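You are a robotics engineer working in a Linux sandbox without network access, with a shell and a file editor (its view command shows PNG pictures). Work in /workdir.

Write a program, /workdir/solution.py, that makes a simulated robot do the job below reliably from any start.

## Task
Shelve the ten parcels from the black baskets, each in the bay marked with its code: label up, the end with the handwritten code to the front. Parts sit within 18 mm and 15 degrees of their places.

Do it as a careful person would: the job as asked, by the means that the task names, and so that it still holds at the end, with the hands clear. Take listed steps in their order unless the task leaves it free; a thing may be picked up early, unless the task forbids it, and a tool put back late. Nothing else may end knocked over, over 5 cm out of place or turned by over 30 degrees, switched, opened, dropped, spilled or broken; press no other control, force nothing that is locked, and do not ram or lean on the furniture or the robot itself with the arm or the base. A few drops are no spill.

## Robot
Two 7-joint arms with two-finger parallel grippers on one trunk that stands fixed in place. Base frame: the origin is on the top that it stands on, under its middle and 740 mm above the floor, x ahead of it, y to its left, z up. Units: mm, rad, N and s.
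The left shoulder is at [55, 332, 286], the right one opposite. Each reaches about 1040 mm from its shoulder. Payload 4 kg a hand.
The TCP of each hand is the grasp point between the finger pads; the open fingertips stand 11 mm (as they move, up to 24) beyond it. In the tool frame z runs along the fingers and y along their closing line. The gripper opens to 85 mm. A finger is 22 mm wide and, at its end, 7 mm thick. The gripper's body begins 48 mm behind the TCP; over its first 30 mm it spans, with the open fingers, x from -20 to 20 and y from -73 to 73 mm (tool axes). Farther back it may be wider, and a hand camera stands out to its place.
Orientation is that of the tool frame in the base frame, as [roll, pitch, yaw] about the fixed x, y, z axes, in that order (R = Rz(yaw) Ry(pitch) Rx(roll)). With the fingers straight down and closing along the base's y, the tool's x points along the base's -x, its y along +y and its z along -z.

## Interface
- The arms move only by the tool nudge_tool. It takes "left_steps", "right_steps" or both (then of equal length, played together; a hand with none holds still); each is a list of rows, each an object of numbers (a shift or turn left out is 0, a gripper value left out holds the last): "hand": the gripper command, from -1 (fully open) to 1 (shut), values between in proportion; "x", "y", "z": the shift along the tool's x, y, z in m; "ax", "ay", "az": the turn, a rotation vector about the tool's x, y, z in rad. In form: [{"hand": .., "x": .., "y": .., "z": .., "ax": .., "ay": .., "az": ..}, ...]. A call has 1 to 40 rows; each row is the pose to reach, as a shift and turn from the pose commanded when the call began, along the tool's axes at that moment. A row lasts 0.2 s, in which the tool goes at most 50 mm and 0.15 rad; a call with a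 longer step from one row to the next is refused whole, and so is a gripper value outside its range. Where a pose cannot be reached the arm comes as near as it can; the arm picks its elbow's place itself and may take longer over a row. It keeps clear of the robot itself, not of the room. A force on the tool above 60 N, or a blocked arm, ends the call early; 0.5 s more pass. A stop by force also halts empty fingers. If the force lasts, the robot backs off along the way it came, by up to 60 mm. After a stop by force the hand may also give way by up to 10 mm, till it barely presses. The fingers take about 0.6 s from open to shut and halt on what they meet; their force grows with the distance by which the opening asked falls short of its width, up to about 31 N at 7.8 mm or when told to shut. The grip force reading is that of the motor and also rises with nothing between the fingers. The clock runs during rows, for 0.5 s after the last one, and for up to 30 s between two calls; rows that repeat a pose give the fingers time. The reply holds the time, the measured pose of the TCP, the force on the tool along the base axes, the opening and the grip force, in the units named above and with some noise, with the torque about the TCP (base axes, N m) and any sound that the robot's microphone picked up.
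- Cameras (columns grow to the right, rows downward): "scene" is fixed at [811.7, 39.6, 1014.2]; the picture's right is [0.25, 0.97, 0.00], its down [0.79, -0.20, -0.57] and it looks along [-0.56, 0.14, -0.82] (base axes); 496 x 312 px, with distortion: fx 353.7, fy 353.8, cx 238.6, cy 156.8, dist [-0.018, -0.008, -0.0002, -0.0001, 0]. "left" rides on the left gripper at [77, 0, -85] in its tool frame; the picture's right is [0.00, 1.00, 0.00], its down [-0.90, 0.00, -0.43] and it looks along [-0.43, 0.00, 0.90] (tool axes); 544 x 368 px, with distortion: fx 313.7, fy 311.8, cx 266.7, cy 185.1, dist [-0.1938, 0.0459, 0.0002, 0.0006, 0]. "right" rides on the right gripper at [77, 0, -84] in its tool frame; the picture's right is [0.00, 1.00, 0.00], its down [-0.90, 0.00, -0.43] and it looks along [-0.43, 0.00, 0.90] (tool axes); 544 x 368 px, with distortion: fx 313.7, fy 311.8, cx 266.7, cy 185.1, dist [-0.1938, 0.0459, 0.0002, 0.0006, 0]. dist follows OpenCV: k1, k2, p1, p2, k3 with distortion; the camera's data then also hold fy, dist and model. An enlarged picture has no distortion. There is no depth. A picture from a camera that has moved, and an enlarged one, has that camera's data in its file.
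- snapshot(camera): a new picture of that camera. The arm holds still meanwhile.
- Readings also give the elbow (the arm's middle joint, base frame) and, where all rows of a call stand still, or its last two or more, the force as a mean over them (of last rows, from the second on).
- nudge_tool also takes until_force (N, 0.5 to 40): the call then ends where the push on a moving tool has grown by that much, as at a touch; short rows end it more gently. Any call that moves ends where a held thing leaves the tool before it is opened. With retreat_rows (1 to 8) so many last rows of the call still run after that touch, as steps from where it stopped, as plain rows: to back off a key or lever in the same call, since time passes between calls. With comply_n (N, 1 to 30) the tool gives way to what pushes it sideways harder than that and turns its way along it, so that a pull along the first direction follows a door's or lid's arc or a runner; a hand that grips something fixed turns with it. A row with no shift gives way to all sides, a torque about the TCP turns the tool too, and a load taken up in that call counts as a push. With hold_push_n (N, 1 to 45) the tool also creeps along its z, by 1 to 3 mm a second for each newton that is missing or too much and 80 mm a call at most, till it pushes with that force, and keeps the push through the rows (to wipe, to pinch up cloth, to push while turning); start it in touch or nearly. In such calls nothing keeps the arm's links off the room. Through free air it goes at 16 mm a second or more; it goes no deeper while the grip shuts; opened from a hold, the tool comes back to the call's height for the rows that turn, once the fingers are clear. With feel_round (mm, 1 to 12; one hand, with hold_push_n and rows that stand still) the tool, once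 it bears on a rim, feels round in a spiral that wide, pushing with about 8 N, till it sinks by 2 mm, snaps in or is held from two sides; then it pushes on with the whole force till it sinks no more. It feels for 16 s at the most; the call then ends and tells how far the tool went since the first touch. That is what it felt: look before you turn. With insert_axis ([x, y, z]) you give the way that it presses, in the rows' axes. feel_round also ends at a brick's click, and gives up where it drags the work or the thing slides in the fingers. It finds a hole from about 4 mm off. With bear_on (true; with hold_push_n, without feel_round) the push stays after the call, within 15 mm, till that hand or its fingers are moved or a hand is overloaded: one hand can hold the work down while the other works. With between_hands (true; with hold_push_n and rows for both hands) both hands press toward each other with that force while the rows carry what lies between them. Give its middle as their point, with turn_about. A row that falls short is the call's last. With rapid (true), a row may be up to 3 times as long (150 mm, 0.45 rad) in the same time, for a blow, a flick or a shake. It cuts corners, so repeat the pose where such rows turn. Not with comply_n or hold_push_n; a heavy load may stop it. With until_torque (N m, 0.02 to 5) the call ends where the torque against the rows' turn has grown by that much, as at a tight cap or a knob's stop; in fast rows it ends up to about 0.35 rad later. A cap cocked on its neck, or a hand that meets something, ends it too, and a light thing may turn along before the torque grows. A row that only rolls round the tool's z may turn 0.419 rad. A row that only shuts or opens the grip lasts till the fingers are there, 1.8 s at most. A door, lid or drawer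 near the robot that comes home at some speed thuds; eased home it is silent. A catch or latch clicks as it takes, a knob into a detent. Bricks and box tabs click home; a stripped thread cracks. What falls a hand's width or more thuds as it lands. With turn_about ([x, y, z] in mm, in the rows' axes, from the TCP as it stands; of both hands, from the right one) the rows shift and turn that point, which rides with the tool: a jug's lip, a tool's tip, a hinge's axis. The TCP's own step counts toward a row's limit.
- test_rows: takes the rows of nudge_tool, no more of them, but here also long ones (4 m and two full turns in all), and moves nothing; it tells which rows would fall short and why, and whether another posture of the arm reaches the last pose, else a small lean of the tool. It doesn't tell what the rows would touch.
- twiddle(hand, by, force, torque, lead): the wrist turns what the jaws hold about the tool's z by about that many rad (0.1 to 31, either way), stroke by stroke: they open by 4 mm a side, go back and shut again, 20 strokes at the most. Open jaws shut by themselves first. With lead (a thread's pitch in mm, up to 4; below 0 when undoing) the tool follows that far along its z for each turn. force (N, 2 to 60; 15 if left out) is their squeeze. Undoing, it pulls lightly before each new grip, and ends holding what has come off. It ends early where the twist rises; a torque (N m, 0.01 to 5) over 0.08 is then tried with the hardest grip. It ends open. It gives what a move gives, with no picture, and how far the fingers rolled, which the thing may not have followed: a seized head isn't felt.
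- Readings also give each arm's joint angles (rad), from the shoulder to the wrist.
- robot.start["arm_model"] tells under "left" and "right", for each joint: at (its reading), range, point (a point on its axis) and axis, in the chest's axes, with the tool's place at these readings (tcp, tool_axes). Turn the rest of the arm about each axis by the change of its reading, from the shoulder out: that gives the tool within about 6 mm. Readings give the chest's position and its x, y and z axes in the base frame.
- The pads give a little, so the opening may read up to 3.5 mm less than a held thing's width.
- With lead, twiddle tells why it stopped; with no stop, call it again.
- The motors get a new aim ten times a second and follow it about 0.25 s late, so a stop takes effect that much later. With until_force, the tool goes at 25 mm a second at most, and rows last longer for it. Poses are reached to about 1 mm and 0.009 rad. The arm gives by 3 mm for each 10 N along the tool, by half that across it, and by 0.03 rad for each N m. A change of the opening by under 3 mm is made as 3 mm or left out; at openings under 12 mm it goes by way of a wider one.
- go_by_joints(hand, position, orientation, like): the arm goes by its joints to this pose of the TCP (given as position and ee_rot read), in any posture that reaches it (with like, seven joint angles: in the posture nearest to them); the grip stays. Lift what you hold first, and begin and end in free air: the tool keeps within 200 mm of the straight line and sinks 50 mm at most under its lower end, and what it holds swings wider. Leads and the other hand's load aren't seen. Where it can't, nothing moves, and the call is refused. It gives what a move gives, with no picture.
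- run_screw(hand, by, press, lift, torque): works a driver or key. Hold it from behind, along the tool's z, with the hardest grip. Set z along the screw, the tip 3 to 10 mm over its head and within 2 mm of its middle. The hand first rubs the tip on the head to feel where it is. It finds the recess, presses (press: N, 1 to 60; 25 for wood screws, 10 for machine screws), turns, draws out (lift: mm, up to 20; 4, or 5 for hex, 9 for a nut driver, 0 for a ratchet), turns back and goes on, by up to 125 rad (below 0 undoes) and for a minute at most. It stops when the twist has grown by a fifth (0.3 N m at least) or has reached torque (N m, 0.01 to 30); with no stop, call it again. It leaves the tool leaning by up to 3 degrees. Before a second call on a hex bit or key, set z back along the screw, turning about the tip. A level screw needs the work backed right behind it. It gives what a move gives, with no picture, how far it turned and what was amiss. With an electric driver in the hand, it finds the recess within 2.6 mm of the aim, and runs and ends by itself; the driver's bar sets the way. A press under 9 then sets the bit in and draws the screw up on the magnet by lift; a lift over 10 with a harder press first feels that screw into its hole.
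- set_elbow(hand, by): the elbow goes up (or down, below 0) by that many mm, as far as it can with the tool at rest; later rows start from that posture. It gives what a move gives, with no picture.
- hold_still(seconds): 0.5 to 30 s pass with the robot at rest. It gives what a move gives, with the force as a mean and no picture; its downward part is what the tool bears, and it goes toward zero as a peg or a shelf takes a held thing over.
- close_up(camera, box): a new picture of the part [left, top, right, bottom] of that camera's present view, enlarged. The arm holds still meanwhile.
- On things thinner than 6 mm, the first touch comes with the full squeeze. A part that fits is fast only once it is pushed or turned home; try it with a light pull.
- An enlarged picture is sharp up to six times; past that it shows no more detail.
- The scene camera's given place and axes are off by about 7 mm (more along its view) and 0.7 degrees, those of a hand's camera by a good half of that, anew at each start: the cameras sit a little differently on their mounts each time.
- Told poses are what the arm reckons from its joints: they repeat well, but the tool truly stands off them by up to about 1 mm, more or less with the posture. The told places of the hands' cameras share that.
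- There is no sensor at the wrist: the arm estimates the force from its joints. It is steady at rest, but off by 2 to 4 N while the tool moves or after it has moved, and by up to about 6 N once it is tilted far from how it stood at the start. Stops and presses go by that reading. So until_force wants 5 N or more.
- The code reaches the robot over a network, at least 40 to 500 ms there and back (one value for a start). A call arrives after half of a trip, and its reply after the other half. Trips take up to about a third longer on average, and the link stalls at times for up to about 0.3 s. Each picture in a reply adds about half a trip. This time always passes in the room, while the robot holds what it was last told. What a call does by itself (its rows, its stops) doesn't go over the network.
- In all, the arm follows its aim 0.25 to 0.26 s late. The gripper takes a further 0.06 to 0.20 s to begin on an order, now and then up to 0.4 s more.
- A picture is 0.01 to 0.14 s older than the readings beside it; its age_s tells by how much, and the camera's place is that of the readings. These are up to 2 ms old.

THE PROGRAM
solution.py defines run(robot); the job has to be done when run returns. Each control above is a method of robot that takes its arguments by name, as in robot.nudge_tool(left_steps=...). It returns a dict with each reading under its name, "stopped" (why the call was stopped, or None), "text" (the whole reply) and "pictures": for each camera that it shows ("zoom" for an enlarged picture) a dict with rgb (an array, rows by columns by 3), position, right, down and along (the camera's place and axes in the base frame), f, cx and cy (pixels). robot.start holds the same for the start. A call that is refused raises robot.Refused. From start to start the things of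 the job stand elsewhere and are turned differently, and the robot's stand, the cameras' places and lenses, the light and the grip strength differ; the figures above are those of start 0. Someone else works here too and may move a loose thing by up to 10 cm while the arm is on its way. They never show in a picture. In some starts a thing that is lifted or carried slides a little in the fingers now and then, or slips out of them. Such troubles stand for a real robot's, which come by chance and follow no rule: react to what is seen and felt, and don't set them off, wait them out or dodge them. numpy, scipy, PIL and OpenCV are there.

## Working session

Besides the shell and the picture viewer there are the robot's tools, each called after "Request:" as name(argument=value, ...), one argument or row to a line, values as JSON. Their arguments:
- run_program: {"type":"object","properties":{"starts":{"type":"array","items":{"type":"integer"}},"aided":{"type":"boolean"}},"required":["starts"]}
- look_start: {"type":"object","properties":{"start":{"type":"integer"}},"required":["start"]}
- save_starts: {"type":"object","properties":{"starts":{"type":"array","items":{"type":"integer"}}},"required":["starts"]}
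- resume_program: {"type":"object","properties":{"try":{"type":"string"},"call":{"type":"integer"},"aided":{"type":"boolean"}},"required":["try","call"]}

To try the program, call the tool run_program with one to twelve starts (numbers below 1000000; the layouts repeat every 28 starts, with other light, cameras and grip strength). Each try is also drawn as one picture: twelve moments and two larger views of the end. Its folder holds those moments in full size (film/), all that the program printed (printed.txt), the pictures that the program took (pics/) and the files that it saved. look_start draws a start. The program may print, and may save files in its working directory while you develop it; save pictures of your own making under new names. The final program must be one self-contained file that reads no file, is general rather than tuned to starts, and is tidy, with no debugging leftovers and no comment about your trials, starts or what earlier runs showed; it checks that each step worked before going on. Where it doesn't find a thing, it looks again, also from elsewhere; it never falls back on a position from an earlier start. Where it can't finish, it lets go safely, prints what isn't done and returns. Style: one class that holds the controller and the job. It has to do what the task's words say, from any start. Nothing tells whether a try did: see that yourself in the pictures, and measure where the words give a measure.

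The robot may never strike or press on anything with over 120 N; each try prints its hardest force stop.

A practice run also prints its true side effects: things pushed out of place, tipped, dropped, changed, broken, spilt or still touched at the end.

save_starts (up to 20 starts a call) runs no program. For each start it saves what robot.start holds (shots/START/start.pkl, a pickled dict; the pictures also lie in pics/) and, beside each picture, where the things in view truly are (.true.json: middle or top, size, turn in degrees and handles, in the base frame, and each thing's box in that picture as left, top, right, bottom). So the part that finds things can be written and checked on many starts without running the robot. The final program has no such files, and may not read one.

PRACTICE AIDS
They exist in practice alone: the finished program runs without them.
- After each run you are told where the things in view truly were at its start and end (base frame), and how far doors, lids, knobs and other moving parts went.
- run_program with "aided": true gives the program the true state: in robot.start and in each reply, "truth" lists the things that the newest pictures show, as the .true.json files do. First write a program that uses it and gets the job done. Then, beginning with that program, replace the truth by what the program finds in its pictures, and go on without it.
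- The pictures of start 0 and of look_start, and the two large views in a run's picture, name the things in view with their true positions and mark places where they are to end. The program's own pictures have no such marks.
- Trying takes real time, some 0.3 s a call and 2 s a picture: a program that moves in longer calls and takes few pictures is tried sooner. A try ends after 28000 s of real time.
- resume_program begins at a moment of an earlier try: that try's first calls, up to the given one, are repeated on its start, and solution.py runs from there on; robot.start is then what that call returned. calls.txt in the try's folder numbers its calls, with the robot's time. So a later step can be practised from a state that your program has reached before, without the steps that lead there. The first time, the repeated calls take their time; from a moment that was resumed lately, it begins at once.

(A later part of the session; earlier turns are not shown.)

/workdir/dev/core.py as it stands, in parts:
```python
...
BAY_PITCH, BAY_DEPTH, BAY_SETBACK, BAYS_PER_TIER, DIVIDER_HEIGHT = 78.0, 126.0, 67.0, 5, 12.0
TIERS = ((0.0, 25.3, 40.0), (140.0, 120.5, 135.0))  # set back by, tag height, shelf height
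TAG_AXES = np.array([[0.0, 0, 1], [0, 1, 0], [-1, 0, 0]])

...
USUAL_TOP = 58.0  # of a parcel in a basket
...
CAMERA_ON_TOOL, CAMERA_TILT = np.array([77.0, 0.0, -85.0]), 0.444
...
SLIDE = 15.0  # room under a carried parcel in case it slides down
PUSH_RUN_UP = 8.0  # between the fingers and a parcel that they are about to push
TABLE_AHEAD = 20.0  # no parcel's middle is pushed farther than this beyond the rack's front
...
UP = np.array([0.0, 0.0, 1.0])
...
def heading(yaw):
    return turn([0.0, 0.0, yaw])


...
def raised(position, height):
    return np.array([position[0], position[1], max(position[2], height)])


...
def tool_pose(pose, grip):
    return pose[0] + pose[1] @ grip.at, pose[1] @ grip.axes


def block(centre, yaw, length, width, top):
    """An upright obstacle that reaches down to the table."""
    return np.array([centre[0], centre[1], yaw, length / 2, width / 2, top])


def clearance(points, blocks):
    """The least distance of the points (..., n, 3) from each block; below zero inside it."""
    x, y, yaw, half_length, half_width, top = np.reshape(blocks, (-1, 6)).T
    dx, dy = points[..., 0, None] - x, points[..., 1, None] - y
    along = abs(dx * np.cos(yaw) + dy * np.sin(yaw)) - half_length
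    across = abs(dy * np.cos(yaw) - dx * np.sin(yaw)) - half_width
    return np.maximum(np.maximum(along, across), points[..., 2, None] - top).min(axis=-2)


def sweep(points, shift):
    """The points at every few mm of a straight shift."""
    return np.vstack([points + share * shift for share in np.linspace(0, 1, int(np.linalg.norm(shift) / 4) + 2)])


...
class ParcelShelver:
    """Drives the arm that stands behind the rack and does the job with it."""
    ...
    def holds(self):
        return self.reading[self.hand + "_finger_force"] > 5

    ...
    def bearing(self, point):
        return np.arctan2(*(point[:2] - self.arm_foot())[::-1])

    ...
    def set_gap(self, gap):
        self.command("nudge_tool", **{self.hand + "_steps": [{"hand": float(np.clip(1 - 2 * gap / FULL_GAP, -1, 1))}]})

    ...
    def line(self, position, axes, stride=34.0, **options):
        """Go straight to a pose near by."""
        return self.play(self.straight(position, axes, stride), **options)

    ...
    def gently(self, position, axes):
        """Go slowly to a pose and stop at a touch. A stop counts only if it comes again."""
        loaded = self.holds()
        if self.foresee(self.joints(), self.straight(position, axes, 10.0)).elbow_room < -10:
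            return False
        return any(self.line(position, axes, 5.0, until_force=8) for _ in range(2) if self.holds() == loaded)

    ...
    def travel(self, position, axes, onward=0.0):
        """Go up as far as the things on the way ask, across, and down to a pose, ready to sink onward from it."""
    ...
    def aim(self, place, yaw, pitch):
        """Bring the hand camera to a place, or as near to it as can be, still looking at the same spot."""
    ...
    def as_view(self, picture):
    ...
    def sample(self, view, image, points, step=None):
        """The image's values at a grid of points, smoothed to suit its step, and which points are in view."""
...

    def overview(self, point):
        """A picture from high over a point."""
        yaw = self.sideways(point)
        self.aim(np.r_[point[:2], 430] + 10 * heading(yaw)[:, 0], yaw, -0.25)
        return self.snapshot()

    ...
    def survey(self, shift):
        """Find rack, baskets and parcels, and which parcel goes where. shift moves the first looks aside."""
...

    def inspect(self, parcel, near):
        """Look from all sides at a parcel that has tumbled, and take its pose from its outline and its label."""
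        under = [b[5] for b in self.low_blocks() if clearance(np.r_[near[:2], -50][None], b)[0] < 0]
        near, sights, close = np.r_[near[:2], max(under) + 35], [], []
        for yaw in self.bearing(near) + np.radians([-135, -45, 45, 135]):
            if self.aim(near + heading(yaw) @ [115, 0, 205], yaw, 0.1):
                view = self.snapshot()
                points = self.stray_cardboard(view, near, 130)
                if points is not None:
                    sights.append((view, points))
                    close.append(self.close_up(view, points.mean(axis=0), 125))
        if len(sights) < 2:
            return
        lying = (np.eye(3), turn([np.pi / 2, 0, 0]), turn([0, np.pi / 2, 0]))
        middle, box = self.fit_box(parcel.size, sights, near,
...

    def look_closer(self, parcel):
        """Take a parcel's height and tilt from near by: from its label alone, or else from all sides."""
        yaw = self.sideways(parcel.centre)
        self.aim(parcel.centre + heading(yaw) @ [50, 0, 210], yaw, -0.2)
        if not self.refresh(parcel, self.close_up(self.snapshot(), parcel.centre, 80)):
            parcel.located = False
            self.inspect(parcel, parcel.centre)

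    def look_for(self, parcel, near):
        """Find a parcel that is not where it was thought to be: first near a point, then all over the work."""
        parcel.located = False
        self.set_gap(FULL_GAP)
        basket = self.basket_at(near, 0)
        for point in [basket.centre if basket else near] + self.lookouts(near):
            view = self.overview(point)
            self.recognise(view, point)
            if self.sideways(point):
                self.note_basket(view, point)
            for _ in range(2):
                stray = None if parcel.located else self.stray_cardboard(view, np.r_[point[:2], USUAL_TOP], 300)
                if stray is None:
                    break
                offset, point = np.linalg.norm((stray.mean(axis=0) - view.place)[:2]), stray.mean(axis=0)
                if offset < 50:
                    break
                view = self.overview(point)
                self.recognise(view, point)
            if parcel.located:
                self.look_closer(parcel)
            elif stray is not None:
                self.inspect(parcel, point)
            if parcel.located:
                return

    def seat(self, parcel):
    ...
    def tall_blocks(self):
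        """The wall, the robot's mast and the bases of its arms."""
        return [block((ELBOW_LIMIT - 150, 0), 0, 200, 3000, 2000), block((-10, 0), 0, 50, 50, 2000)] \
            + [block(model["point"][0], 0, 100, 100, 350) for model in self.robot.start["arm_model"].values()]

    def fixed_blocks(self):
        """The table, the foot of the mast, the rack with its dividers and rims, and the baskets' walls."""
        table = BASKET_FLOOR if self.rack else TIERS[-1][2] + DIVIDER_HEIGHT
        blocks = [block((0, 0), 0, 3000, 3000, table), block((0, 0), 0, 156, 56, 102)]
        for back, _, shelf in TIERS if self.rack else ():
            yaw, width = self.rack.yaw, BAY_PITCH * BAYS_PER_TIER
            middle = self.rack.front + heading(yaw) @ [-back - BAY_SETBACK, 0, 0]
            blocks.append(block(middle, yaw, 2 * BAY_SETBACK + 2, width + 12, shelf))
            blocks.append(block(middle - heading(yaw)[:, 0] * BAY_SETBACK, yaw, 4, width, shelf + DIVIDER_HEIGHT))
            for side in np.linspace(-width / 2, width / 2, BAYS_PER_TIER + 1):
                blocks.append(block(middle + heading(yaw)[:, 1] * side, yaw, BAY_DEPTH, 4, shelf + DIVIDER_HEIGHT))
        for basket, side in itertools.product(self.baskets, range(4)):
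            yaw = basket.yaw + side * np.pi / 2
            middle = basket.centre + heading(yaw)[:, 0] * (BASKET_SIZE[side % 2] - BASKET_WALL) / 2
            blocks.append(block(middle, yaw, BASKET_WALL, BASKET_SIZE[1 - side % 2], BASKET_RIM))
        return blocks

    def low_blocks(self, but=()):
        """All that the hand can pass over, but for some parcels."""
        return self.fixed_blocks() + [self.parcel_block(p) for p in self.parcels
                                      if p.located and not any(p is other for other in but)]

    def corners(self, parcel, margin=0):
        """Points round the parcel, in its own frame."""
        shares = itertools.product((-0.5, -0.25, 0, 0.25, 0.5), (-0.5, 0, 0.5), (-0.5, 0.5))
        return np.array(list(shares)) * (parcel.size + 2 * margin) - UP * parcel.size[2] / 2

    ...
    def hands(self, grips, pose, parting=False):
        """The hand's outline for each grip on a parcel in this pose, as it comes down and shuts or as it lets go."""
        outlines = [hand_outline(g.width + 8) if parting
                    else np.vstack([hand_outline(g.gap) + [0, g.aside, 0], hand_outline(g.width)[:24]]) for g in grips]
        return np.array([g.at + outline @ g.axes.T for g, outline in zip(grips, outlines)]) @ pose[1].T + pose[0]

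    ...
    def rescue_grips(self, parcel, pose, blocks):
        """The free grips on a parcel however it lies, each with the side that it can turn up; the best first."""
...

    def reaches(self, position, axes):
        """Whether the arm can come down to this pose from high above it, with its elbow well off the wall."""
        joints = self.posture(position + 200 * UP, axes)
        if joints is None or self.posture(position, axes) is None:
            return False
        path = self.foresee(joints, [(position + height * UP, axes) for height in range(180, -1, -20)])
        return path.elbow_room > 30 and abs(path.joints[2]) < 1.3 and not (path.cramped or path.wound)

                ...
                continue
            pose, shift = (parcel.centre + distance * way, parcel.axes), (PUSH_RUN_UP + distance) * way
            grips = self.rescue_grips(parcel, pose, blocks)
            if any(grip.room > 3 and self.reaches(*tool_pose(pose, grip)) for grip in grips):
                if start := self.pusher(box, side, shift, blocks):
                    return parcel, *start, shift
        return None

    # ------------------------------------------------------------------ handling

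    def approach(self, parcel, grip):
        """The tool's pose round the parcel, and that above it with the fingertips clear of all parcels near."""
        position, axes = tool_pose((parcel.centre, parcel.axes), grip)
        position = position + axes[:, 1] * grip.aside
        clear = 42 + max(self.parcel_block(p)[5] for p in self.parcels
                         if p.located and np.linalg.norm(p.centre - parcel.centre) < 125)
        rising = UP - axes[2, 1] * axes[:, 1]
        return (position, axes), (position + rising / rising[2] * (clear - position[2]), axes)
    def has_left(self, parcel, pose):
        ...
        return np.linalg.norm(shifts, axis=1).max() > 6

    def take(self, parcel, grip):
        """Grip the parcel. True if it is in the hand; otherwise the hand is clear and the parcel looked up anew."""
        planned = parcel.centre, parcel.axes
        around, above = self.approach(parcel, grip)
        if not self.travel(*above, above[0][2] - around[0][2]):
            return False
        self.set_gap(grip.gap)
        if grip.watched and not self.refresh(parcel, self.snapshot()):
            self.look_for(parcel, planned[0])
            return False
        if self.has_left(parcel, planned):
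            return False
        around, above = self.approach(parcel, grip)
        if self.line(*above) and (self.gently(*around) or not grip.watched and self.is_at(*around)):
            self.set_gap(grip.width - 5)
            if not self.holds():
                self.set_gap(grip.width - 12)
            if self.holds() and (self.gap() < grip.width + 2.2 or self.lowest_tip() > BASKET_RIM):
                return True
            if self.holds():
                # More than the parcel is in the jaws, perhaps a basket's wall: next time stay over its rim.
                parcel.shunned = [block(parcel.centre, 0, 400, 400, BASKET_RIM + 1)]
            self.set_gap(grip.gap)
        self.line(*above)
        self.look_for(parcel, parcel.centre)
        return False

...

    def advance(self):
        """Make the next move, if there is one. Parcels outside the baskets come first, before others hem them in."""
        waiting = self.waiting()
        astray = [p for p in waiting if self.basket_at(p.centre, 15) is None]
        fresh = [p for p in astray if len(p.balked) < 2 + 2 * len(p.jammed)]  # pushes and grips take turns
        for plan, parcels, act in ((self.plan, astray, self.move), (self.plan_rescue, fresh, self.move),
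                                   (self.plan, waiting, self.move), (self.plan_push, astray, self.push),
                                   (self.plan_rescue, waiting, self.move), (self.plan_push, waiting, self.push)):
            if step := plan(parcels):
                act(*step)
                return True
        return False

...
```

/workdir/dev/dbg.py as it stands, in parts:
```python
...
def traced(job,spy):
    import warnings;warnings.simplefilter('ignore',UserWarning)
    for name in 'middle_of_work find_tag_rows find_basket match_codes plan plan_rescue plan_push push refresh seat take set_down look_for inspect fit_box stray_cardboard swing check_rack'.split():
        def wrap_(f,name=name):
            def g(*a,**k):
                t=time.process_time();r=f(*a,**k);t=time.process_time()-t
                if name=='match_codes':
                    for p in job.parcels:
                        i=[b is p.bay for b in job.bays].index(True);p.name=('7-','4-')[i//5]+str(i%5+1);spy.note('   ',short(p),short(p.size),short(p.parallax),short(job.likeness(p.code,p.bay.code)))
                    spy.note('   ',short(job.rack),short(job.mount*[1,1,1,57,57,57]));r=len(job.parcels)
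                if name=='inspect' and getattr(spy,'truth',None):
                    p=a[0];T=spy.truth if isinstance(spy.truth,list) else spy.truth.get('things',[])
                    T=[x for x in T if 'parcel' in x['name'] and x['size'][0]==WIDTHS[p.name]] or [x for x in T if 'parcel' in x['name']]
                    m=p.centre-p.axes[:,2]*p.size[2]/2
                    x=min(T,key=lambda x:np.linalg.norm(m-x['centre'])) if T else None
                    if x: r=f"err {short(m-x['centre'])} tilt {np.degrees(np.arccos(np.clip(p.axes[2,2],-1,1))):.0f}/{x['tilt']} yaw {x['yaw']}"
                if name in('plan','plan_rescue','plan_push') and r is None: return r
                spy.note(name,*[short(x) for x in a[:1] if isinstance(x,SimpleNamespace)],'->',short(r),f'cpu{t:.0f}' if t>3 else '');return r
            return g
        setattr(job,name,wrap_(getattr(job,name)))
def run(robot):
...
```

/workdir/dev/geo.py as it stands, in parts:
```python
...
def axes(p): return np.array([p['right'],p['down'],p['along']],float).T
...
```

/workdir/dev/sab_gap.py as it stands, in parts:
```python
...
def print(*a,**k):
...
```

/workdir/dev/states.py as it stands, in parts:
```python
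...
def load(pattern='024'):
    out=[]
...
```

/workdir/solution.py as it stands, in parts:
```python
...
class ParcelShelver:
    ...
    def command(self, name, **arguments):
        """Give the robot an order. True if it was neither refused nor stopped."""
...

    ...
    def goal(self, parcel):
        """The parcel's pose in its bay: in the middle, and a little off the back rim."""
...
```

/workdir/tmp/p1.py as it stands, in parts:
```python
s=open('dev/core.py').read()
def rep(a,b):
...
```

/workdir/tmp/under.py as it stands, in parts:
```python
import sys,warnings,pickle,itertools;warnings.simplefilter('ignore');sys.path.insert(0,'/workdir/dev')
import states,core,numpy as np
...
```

```bash
cd /workdir && python3 - <<'E'
s=open('dev/core.py').read()
def rep(old,new):
    global s
    assert s.count(old)==1,(s.count(old),old); s=s.replace(old,new)
rep("""TAG_AXES =""","""HEADROOM, LEG_WIDTH = 105.0, 22.0  # under the upper tier
TAG_AXES =""")
rep("""PUSH_RUN_UP = 8.0""","""LIFT = 37.0  # of a parcel that is drawn out from under the upper tier and over a basket's rim
PUSH_RUN_UP = 8.0""")
rep('''    """An upright obstacle that reaches down to the table."""
    return np.array([centre[0], centre[1], yaw, length / 2, width / 2, top])
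''','''    """An upright obstacle that reaches down to the table: x, y, yaw, half length, half width, top, bottom."""
    return np.array([centre[0], centre[1], yaw, length / 2, width / 2, top, -np.inf])
''')
rep("""    x, y, yaw, half_length, half_width, top = np.reshape(blocks, (-1, 6)).T
    dx, dy = points[..., 0, None] - x, points[..., 1, None] - y
""","""    x, y, yaw, half_length, half_width, top, bottom = np.reshape(blocks, (-1, 7)).T
    dx, dy, z = points[..., 0, None] - x, points[..., 1, None] - y, points[..., 2, None]
""")
rep("""np.maximum(np.maximum(along, across), points[..., 2, None] - top).min(axis=-2)""",
    """np.maximum(np.maximum(along, across), np.maximum(z - top, bottom - z)).min(axis=-2)""")
rep('''    def overview(self, point):
''','''    def openings(self):
        """Where a parcel can tumble under the upper tier, at its two ends: (point, outward yaw)."""
        (back, _, _), half = TIERS[-1], BAY_PITCH * BAYS_PER_TIER / 2
        return [(self.rack.front + heading(self.rack.yaw) @ [-back - BAY_SETBACK, side * half, USUAL_TOP / 2],
                 self.rack.yaw + side * np.pi / 2) for side in (1, -1)]

    def openings_near(self, point):
        return [(mouth, yaw) for mouth, yaw in self.openings()
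                if np.linalg.norm((point - mouth)[:2]) < BAY_SETBACK and point[2] < HEADROOM - 30]

    def overview(self, point):
''')
rep('''    def inspect(self, parcel, near):
        """Look from all sides at a parcel that has tumbled, and take its pose from its outline and its label."""
        under = [b[5] for b in self.low_blocks() if clearance(np.r_[near[:2], -50][None], b)[0] < 0]
        near, sights, close = np.r_[near[:2], max(under) + 35], [], []
        for yaw in self.bearing(near) + np.radians([-135, -45, 45, 135]):
            if self.aim(near + heading(yaw) @ [115, 0, 205], yaw, 0.1):
''','''    def inspect(self, parcel, near, yaws, slope):
        """Look from several sides at a parcel that has tumbled, and take its pose from its outline and its label."""
        sights, close = [], []
        for yaw in yaws:
            if self.aim(near + 235 * heading(yaw) @ [np.sin(slope), 0, np.cos(slope)], yaw, slope - CAMERA_TILT + 0.03):
''')
rep('''    def look_closer(self, parcel):
''','''    def look_round(self, parcel, near):
        under = [b[5] for b in self.low_blocks() if clearance(np.r_[near[:2], -50][None], b)[0] < 0]
        yaws = self.bearing(near) + np.radians([-135, -45, 45, 135])
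        self.inspect(parcel, np.r_[near[:2], max(under) + 35], yaws, 0.51)

    def look_under(self, parcel):
        """Look in under the upper tier for a parcel that is missing or partly hidden there."""
        found, parcel.located = parcel.located, False
        for mouth, yaw in self.openings_near(parcel.centre) if found else self.openings():
            if not parcel.located:
                self.inspect(parcel, mouth, yaw + np.array([-0.6, 0, 0.6]), 0.95)
        parcel.located = parcel.located or found

    def look_closer(self, parcel):
''')
rep("            self.inspect(parcel, parcel.centre)\n","            self.look_round(parcel, parcel.centre)\n")
rep('''                self.inspect(parcel, point)
            if parcel.located:
                return
''','''                self.look_round(parcel, point)
            if parcel.located:
                break
        self.look_under(parcel)
''')
rep('''        """The table, the foot of the mast, the rack with its dividers and rims, and the baskets' walls."""''',
    '''        """The table, the foot of the mast, the rack with its dividers, rims and legs, and the baskets' walls."""''')
rep('''                blocks.append(block(middle + heading(yaw)[:, 1] * side, yaw, BAY_DEPTH, 4, shelf + DIVIDER_HEIGHT))
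''','''                blocks.append(block(middle + heading(yaw)[:, 1] * side, yaw, BAY_DEPTH, 4, shelf + DIVIDER_HEIGHT))
            for corner in itertools.product((1, -1), (1, -1), (0,)):
                leg = middle + heading(yaw) @ np.multiply(corner, [BAY_SETBACK - LEG_WIDTH / 2, width / 2 + 3, 0])
                blocks.append(block(leg, yaw, LEG_WIDTH, 6, min(shelf, HEADROOM)))
''')
rep('''    # ------------------------------------------------------------------ handling
''','''    def plan_draw(self, parcels):
        """A leaning grip and a level shift that bring a parcel out from under the upper tier; or None."""
        for parcel, (_, outward) in ((p, opening) for p in parcels for opening in self.openings_near(p.centre)):
            pose, blocks = (parcel.centre, parcel.axes), self.low_blocks(but=[parcel])
            roof = [np.r_[b[:6], HEADROOM - LIFT] for b in blocks if b[5] >= TIERS[-1][2]]
            solid = [b for b in blocks if b[5] < TIERS[-1][2]] + self.tall_blocks()
            core = parcel.centre + self.corners(parcel, -5) @ parcel.axes.T
            for grip, slant in itertools.product(self.rescue_grips(parcel, pose, solid + roof), (0, .4, -.4, .8, -.8)):
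                (position, axes), shift = tool_pose(pose, grip), 170 * heading(outward + slant)[:, 0]
                lifted = np.vstack([self.hands([grip], pose)[0], core]) + LIFT * UP
                if not self.has_balked(parcel, grip) and clearance(sweep(lifted, shift), solid).min() > 0 \\
                        and self.reaches(position, axes) and self.reaches(position + shift, axes):
                    return parcel, grip, shift
        return None

    # ------------------------------------------------------------------ handling
''')
rep('''                if any(np.allclose(grip.axes, axes) for axes in parcel.balked) \\
                        or not self.reaches(*tool_pose(pose, grip)):
''','''                if self.has_balked(parcel, grip) or not self.reaches(*tool_pose(pose, grip)):
''')
rep('''    def reaches(self, position, axes):
''','''    def has_balked(self, parcel, grip):
        return any(np.allclose(grip.axes, axes) for axes in parcel.balked)

    def reaches(self, position, axes):
''')
rep('''    def advance(self):
''','''    def draw(self, parcel, grip, shift):
        """Reach in under the upper tier, bring a parcel out by shift, set it down, and see where it ends up."""
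        parcel.tries += 1
        planned, (position, axes) = (parcel.centre, parcel.axes), self.approach(parcel, grip)[0]
        inside = position + LIFT * UP
        if self.travel(inside + shift, axes):
            self.set_gap(grip.gap)
            if self.gently(inside, axes) and self.gently(position, axes):
                self.squeeze(grip)
            self.gently(raised(self.pose()[0], inside[2]), axes)
            free = self.gently(inside + shift, axes)
            if self.holds():
                self.gently(self.pose()[0] - LIFT * UP, axes)
            self.set_gap(grip.gap)
            self.gently(raised(self.pose()[0], inside[2]), axes)
            if not free:
                self.line(inside + shift, axes, 10.0)
            self.line(self.pose()[0] + 60 * UP, axes)
        self.look_for(parcel, parcel.centre + shift)
        parcel.balked = [] if self.has_left(parcel, planned) else parcel.balked + [grip.axes]

    def advance(self):
''')
rep('''            self.set_gap(grip.width - 5)
            if not self.holds():
                self.set_gap(grip.width - 12)
''','''            self.squeeze(grip)
''')
rep('''    def take(self, parcel, grip):
''','''    def squeeze(self, grip):
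        self.set_gap(grip.width - 5)
        if not self.holds():
            self.set_gap(grip.width - 12)

    def take(self, parcel, grip):
''')
rep('''        for plan, parcels, act in ((self.plan, astray, self.move), (self.plan_rescue, fresh, self.move),
                                   (self.plan, waiting, self.move), (self.plan_push, astray, self.push),
                                   (self.plan_rescue, waiting, self.move), (self.plan_push, waiting, self.push)):
''','''        for plan, parcels, act in ((self.plan, astray, self.move), (self.plan_rescue, fresh, self.move),
                                   (self.plan, waiting, self.move), (self.plan_draw, fresh, self.draw),
                                   (self.plan_push, astray, self.push), (self.plan_rescue, waiting, self.move),
                                   (self.plan_draw, astray, self.draw), (self.plan_push, waiting, self.push)):
''')
open('dev/core5.py','w').write(s)
E
awk 'length>120{print FILENAME": "FNR}' dev/core5.py; wc -l dev/core5.py
sed -i "s/plan_push push refresh/plan_push push plan_draw draw refresh/; s/in('plan','plan_rescue','plan_push')/in('plan','plan_rescue','plan_push','plan_draw')/; s/        setattr(job,name,wrap_/        if hasattr(job,name): setattr(job,name,wrap_/" dev/dbg.py
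cat > dev/state_save.py <<'E'

import pickle
def run(robot):
    job=ParcelShelver(robot);job.survey(0)
    for t in job.parcels+job.bays: t.portrait=None
    for p in job.parcels:
        i=[b is p.bay for b in job.bays].index(True);p.name=('7-','4-')[i//5]+str(i%5+1)
    pickle.dump((dict(parcels=job.parcels,bays=job.bays,rack=job.rack,baskets=job.baskets,mount=job.mount,hand=job.hand),
        {k:v for k,v in robot.start.items() if k!='pictures'}),open('state.pkl','wb'))
    print(len(job.parcels))
E
cat dev/core5.py dev/state_save.py > solution.py
```

```text
1426 dev/core5.py
```

Request:
resume_program(
  try="030_start74",
  call=0,
)

```text
refused: call: 1 to 382 in that try
```

```bash
cd /workdir && ls shots | tr '\n' ' '; cat > dev/state_save.py <<'E'

import pickle
class Started:
    def __init__(s,robot,start): s.r=robot;s.start=start
    def __getattr__(s,n): return getattr(s.r,n)
def run(robot):
    start=pickle.load(open(f'/workdir/shots/{START}/start.pkl','rb'))
    job=ParcelShelver(Started(robot,start));job.reading=robot.start;job.survey(0)
    for t in job.parcels+job.bays: t.portrait=None
    for p in job.parcels:
        i=[b is p.bay for b in job.bays].index(True);p.name=('7-','4-')[i//5]+str(i%5+1)
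    pickle.dump((dict(parcels=job.parcels,bays=job.bays,rack=job.rack,baskets=job.baskets,mount=job.mount,hand=job.hand),
        {k:v for k,v in start.items() if k!='pictures'}),open('state.pkl','wb'))
    print(len(job.parcels))
E
(cat dev/core5.py dev/state_save.py; echo START=74) > solution.py
```

```text
0 1 10 11 12 13 14 15 16 17 18 19 2 20 21 22 23 24 25 26 27 3 4 5 6 7 8 9 
```

Request:
save_starts(
  starts=[74],
)

```text
shots/74: start.pkl, pics/000_scene.true.json, pics/000_right.true.json, pics/000_left.true.json
```

Request:
resume_program(
  try="030_start74",
  call=1,
)

```text
start 74: the program ran to its end; ended at 83 s after 48 calls; force stops 0; side effects: none; picture: runs/032_start74/film.png
truly, at the start (base frame, mm): coded parcel middle [342.0, -665.0, 35.0], turned 102.0 degrees; coded parcel middle [329.0, -573.0, 28.0], turned -83.0 degrees; coded parcel middle [222.0, -642.0, 39.0], turned -167.0 degrees; coded parcel middle [119.0, -706.0, 32.0], turned -76.0 degrees; coded parcel middle [114.0, -610.0, 27.0], turned 102.0 degrees; coded parcel middle [424.0, 100.0, 37.0], turned -87.0 degrees; coded parcel middle [424.0, 193.0, 33.0], turned 87.0 degrees; coded parcel middle [307.0, 143.0, 30.0], turned 4.0 degrees; coded parcel middle [194.0, 97.0, 36.0], turned 94.0 degrees; coded parcel middle [191.0, 190.0, 26.0], turned -93.0 degrees; sorting basket middle [222.0, -640.0, 17.0], turned 100.0 degrees; sorting basket middle [307.0, 145.0, 17.0], turned 91.0 degrees
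truly, at the end (base frame, mm): coded parcel middle [342.0, -665.0, 35.0], turned 102.0 degrees; coded parcel middle [329.0, -573.0, 28.0], turned -83.0 degrees; coded parcel middle [222.0, -642.0, 39.0], turned -167.0 degrees; coded parcel middle [119.0, -706.0, 32.0], turned -76.0 degrees; coded parcel middle [114.0, -610.0, 27.0], turned 102.0 degrees; coded parcel middle [424.0, 100.0, 37.0], turned -87.0 degrees; coded parcel middle [424.0, 193.0, 33.0], turned 87.0 degrees; coded parcel middle [307.0, 143.0, 30.0], turned 4.0 degrees; coded parcel middle [194.0, 97.0, 36.0], turned 94.0 degrees; coded parcel middle [191.0, 190.0, 26.0], turned -93.0 degrees; sorting basket middle [307.0, 145.0, 17.0], turned 91.0 degrees
10
```

```bash
cd /workdir && cp runs/032_start74/state.pkl tmp/state_74.pkl && cat > dev/state_go.py <<'E'

class Started:
    def __init__(s,robot,start): s.r=robot;s.start=start
    def __getattr__(s,n): return getattr(s.r,n)
_run=run
def run(robot):
    st,start=pickle.load(open(f'/workdir/tmp/state_{START}.pkl','rb'))
    def sab(job,spy):
        job.__dict__.update(st);job.reading=robot.start
        job.command('hold_still',seconds=0.5)
        for p in job.parcels: p.centre,p.axes=job.goal(p)
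        lost=next(p for p in job.parcels if p.name==LOST);lost.located=False
        go=job.run
        def again():
            lk=job.lookouts;job.lookouts=lambda near:[]
            job.look_for(lost,np.array(NEAR,float));job.lookouts=lambda near:lk(near)[:3]
            go()
        job.run=again
    globals()['sabotage']=sab
    _run(Started(robot,start))
E
(cat dev/core5.py dev/dbg.py dev/state_go.py; echo "START,LOST,NEAR=74,'4-1',(200,-500,60)") > solution.py
```

```text
(no output)
```

Request:
resume_program(
  try="030_start74",
  call=237,
)

```text
start 74: the program ran to its end; ended at 876 s after 129 calls; force stops 0; side effects: none; picture: runs/033_start74/film.png
truly, at the start (base frame, mm): coded parcel middle [342.0, -665.0, 35.0], turned 102.0 degrees; coded parcel middle [329.0, -573.0, 28.0], turned -83.0 degrees; coded parcel middle [222.0, -642.0, 39.0], turned -167.0 degrees; coded parcel middle [119.0, -706.0, 32.0], turned -76.0 degrees; coded parcel middle [114.0, -610.0, 27.0], turned 102.0 degrees; coded parcel middle [424.0, 100.0, 37.0], turned -87.0 degrees; coded parcel middle [424.0, 193.0, 33.0], turned 87.0 degrees; coded parcel middle [307.0, 143.0, 30.0], turned 4.0 degrees; coded parcel middle [194.0, 97.0, 36.0], turned 94.0 degrees; coded parcel middle [191.0, 190.0, 26.0], turned -93.0 degrees; sorting basket middle [222.0, -640.0, 17.0], turned 100.0 degrees; sorting basket middle [307.0, 145.0, 17.0], turned 91.0 degrees
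truly, at the end (base frame, mm): coded parcel middle [215.0, -250.0, 166.0], turned 90.0 degrees; coded parcel middle [358.0, -94.0, 64.0], turned 91.0 degrees; coded parcel middle [357.0, -328.0, 75.0], turned 90.0 degrees; coded parcel middle [201.0, -442.0, 28.0], turned 36.0 degrees; coded parcel middle [356.0, -250.0, 63.0], turned 91.0 degrees; coded parcel middle [217.0, -93.0, 168.0], turned 90.0 degrees; coded parcel middle [358.0, -406.0, 69.0], turned 88.0 degrees; coded parcel middle [216.0, -328.0, 161.0], turned 92.0 degrees; coded parcel middle [358.0, -171.0, 72.0], turned 90.0 degrees; coded parcel middle [218.0, -172.0, 157.0], turned 90.0 degrees; sorting basket middle [222.0, -641.0, 17.0], turned 100.0 degrees
Not done: the parcel for bay 1 of tier 2 is not in its place.
tries 0
```

```bash
cd /workdir && cp dev/core_v4c.py solution.py; sed -n '1,45p' runs/033_start74/trace.txt | sed -E 's/ F \[[^]]*\]//' | cut -c1-170; python3 - <<'E'
import pickle,cv2,numpy as np
s,c=pickle.load(open('/workdir/runs/033_start74/calls.pkl','rb'))
ims=[list(x[2]['pictures'].values())[0]['rgb'] for x in c if x[0]=='snapshot'][:9]
ims=[cv2.resize(i,(450,304)) for i in ims]
cv2.imwrite('/workdir/tmp/a.png',np.vstack([np.hstack(ims[i:i+3]) for i in(1,4)])[...,::-1])
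E
```

```text
  #1 t478 hold_ n0 [227.2, -478.4, 328.8] q [-0.4, -0.3, -0.0, 2.1, 0.2, 1.3, -1.2] ex -58.1 gap 84.7 0.1 
  #2 t478 nudge n1 [227.2, -478.4, 328.8] q [-0.4, -0.3, -0.0, 2.1, 0.2, 1.3, -1.2] ex -58.1 gap 84.7 0.2 
  #3 t480 nudge n3 [200.0, -456.7, 328.3] q [-0.4, -0.4, -0.0, 2.1, 0.2, 1.3, -1.2] ex -90.9 gap 84.7 0.1 
  #4 snapshot
find_basket view -> {centre=[218.6, -631.8, 34.0] yaw=0.16 sure=True} 
stray_cardboard view -> None 
  #5 t494 nudge n34 [260.2, 12.8, 132.4] q [0.7, 0.9, -0.5, 1.4, 0.3, 1.5, -0.3] ex 300.1 gap 84.7 0.0 
  #6 snapshot
stray_cardboard view -> None 
  #7 t496 nudge n7 [211.9, 26.2, 132.0] q [0.9, 0.9, -0.6, 1.5, 0.5, 1.5, -0.1] ex 249.1 gap 84.7 0.1 
  #8 snapshot
stray_cardboard view -> None 
  #9 t498 nudge n6 [213.0, 26.2, 271.6] q [0.9, 0.7, -0.7, 1.3, 0.4, 1.9, -0.0] ex 224.1 gap 84.7 0.0 
  #10 t501 go_by n0 [167.0, 11.7, 271.4] q [1.5, 0.5, -0.0, 1.5, 0.3, 1.6, 0.6] ex 76.1 gap 84.7 0.0 
  #11 t503 nudge n6 [165.3, 11.8, 131.2] q [1.5, 0.6, -0.0, 1.7, 0.3, 1.2, 0.4] ex 78.1 gap 84.7 0.1 
swing -> True 
  #12 snapshot
stray_cardboard view -> None 
inspect P4-1[218.6, -406.3, 189.9]R[0.0, 0.0, 0.1]? -> None 
  #13 t506 nudge n6 [166.2, 11.8, 272.1] q [1.5, 0.5, -0.1, 1.5, 0.3, 1.6, 0.6] ex 79.0 gap 84.7 0.2 
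  #14 t514 go_by n0 [167.7, -512.7, 270.6] q [-1.5, 0.1, 0.1, 2.0, -0.3, 1.5, -0.5] ex 59.1 gap 84.7 0.1 
  #15 t516 nudge n6 [167.8, -512.1, 132.4] q [-1.5, 0.4, 0.0, 2.2, -0.4, 1.0, -0.4] ex 67.9 gap 84.7 0.1 
swing -> True 
  #16 snapshot
stray_cardboard view -> arr1288 
  #17 close_up
  #18 t519 nudge n7 [213.7, -527.1, 132.1] q [-1.2, 0.5, -0.1, 2.0, -0.2, 1.1, -0.3] ex 123.9 gap 84.7 0.0 
  #19 snapshot
stray_cardboard view -> arr1409 
  #20 close_up
  #21 t522 nudge n7 [259.9, -512.1, 132.0] q [-1.0, 0.6, -0.2, 1.9, 0.0, 1.2, -0.2] ex 182.2 gap 84.7 0.0 
  #22 snapshot
stray_cardboard view -> arr952 
  #23 close_up
fit_box -> ([201.6, -441.7, 26.6] R[4.3, 3.0, 125.6]) 
fit_box -> ([201.6, -441.7, 26.6] R[-4.3, -3.0, -54.4]) 
inspect P4-1[201.6, -442.1, 55.7]R[0.0, 0.0, -52.0] -> None 
look_for P4-1[201.6, -442.1, 55.7]R[0.0, 0.0, -52.0] -> None cpu9
  #24 t545 nudge n16 [368.0, -250.3, 273.9] q [-0.4, 0.2, -0.7, 1.8, 0.1, 1.3, -0.4] ex 130.0 gap 84.7 0.1 
  #25 snapshot
  #26 t548 nudge n6 [228.5, -250.5, 368.4] q [-0.4, -0.3, -0.5, 1.9, -0.2, 1.6, -0.1] ex -54.9 gap 84.7 0.1 
  #27 snapshot
check_rack -> None 
  #28 t549 nudge n1 [228.9, -250.7, 368.2] q [-0.4, -0.3, -0.5, 1.9, -0.2, 1.6, -0.1] ex -52.9 gap 84.7 0.1 
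  #29 t554 go_by n0 [158.4, -441.5, 328.6] q [-1.3, -0.5, 0.0, 2.2, -0.2, 1.4, 1.4] ex 3.0 gap 84.7 0.1 
```

View /workdir/tmp/a.png

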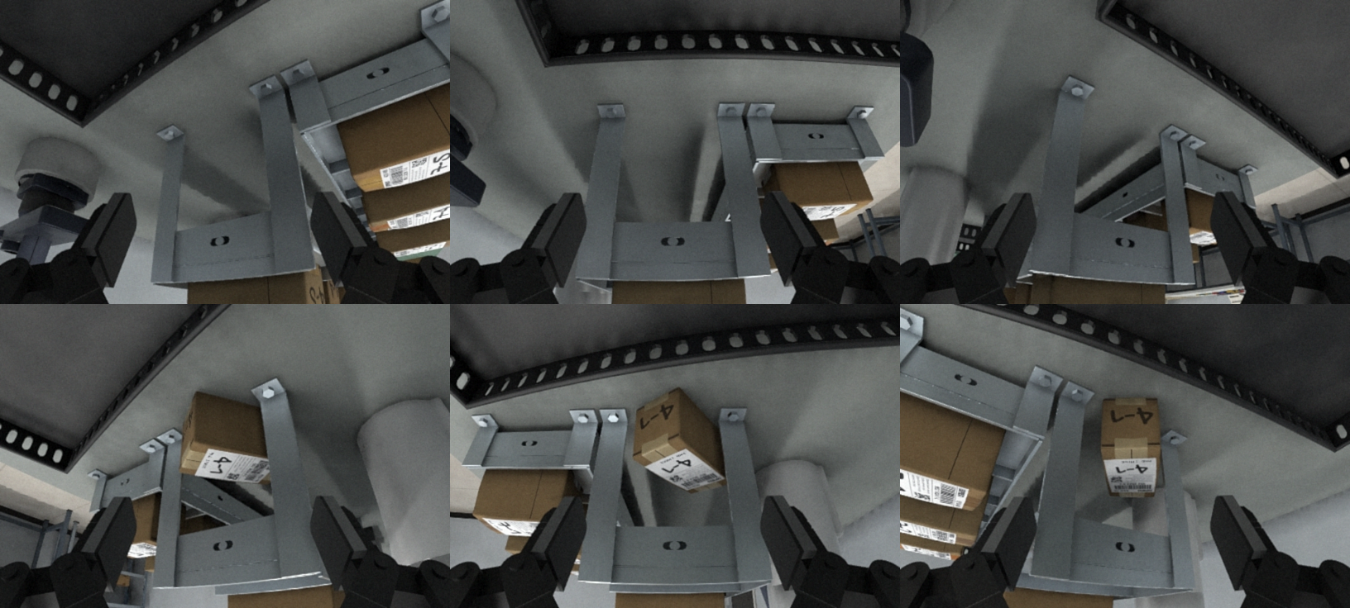

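```bash
cd /workdir && cat > tmp/under2.py <<'E'
import sys,warnings,pickle,itertools;warnings.simplefilter('ignore');sys.path.insert(0,'/workdir/dev')
from core5 import *
st,start=pickle.load(open('/workdir/tmp/state_74.pkl','rb'))
job=ParcelShelver(SimpleNamespace(start=start));job.__dict__.update(st)
for p in job.parcels: p.centre,p.axes=job.goal(p)
print(job.rack)
s,c=pickle.load(open('/workdir/runs/033_start74/calls.pkl','rb'))
V=[job.as_view(list(x[2]['pictures'].values())[0]) for x in c if x[0]=='snapshot'][:9]
out=[]
for v in V[1:4]:
    xs=np.arange(130,330,0.5);zs=np.arange(170,-20,-0.5)
    pts=np.stack(np.broadcast_arrays(xs[None],job.rack.front[1]+199+0*xs[None],zs[:,None]),-1)
    im=job.sample(v,v.rgb,pts)[0].clip(0,170)*1.5;im=np.ascontiguousarray(im[...,::-1].astype(np.uint8))
    for x in range(140,330,20): cv2.line(im,((x-130)*2,0),((x-130)*2,380),(0,255,255),1) if x%40==0 else 0;cv2.putText(im,str(x),((x-130)*2-12,375),0,0.35,(0,255,255))
    for z in range(0,170,20): cv2.line(im,(0,(170-z)*2),(400 if z%100==0 else 20,(170-z)*2),(0,255,0),1);cv2.putText(im,str(z),(2,(170-z)*2-2),0,0.35,(0,255,0))
    out.append(im)
cv2.imwrite('/workdir/tmp/a.png',np.hstack(out))
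p=next(p for p in job.parcels if p.name=='4-1');p.centre=np.array([201.6,-442.1,55.7]);p.axes=heading(np.radians(-52))
print(job.openings_near(p.centre))
pose, blocks = (p.centre, p.axes), job.low_blocks(but=[p])
roof = [np.r_[b[:6], HEADROOM - LIFT] for b in blocks if b[5] >= TIERS[-1][2]]
solid = [b for b in blocks if b[5] < TIERS[-1][2]] + job.tall_blocks()
core = p.centre + job.corners(p, -5) @ p.axes.T
for g in job.rescue_grips(p,pose,solid+roof):
    pos,ax=tool_pose(pose,g);o=[]
    for sl in (0,.4,-.4,.8):
        sh=170*heading(-np.pi/2+sl)[:,0]
        o.append((round(float(clearance(sweep(np.vstack([job.hands([g],pose)[0],core])+LIFT*UP,sh),solid).min()),1),job.reaches(pos+sh,ax)))
    print(g.at.round(),round(g.room,1),ax[:,2].round(2),job.reaches(pos,ax),o)
E
python3 tmp/under2.py
```

```text
namespace(front=array([ 420.21222817, -249.75578314,    0.        ]), yaw=np.float64(0.002535917323436499))
[(array([ 213.70739711, -445.28009045,   29.        ]), np.float64(-1.56826040947146))]
[ 13.   0. -14.] 0.0 [-0.5   0.64 -0.58] True [(-2.1, True), (-2.3, False), (-3.0, True), (-2.7, False)]
[ 13.   0. -14.] 0.0 [-0.5   0.64 -0.58] True [(-2.1, True), (-2.3, False), (-3.0, True), (-2.7, False)]
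```

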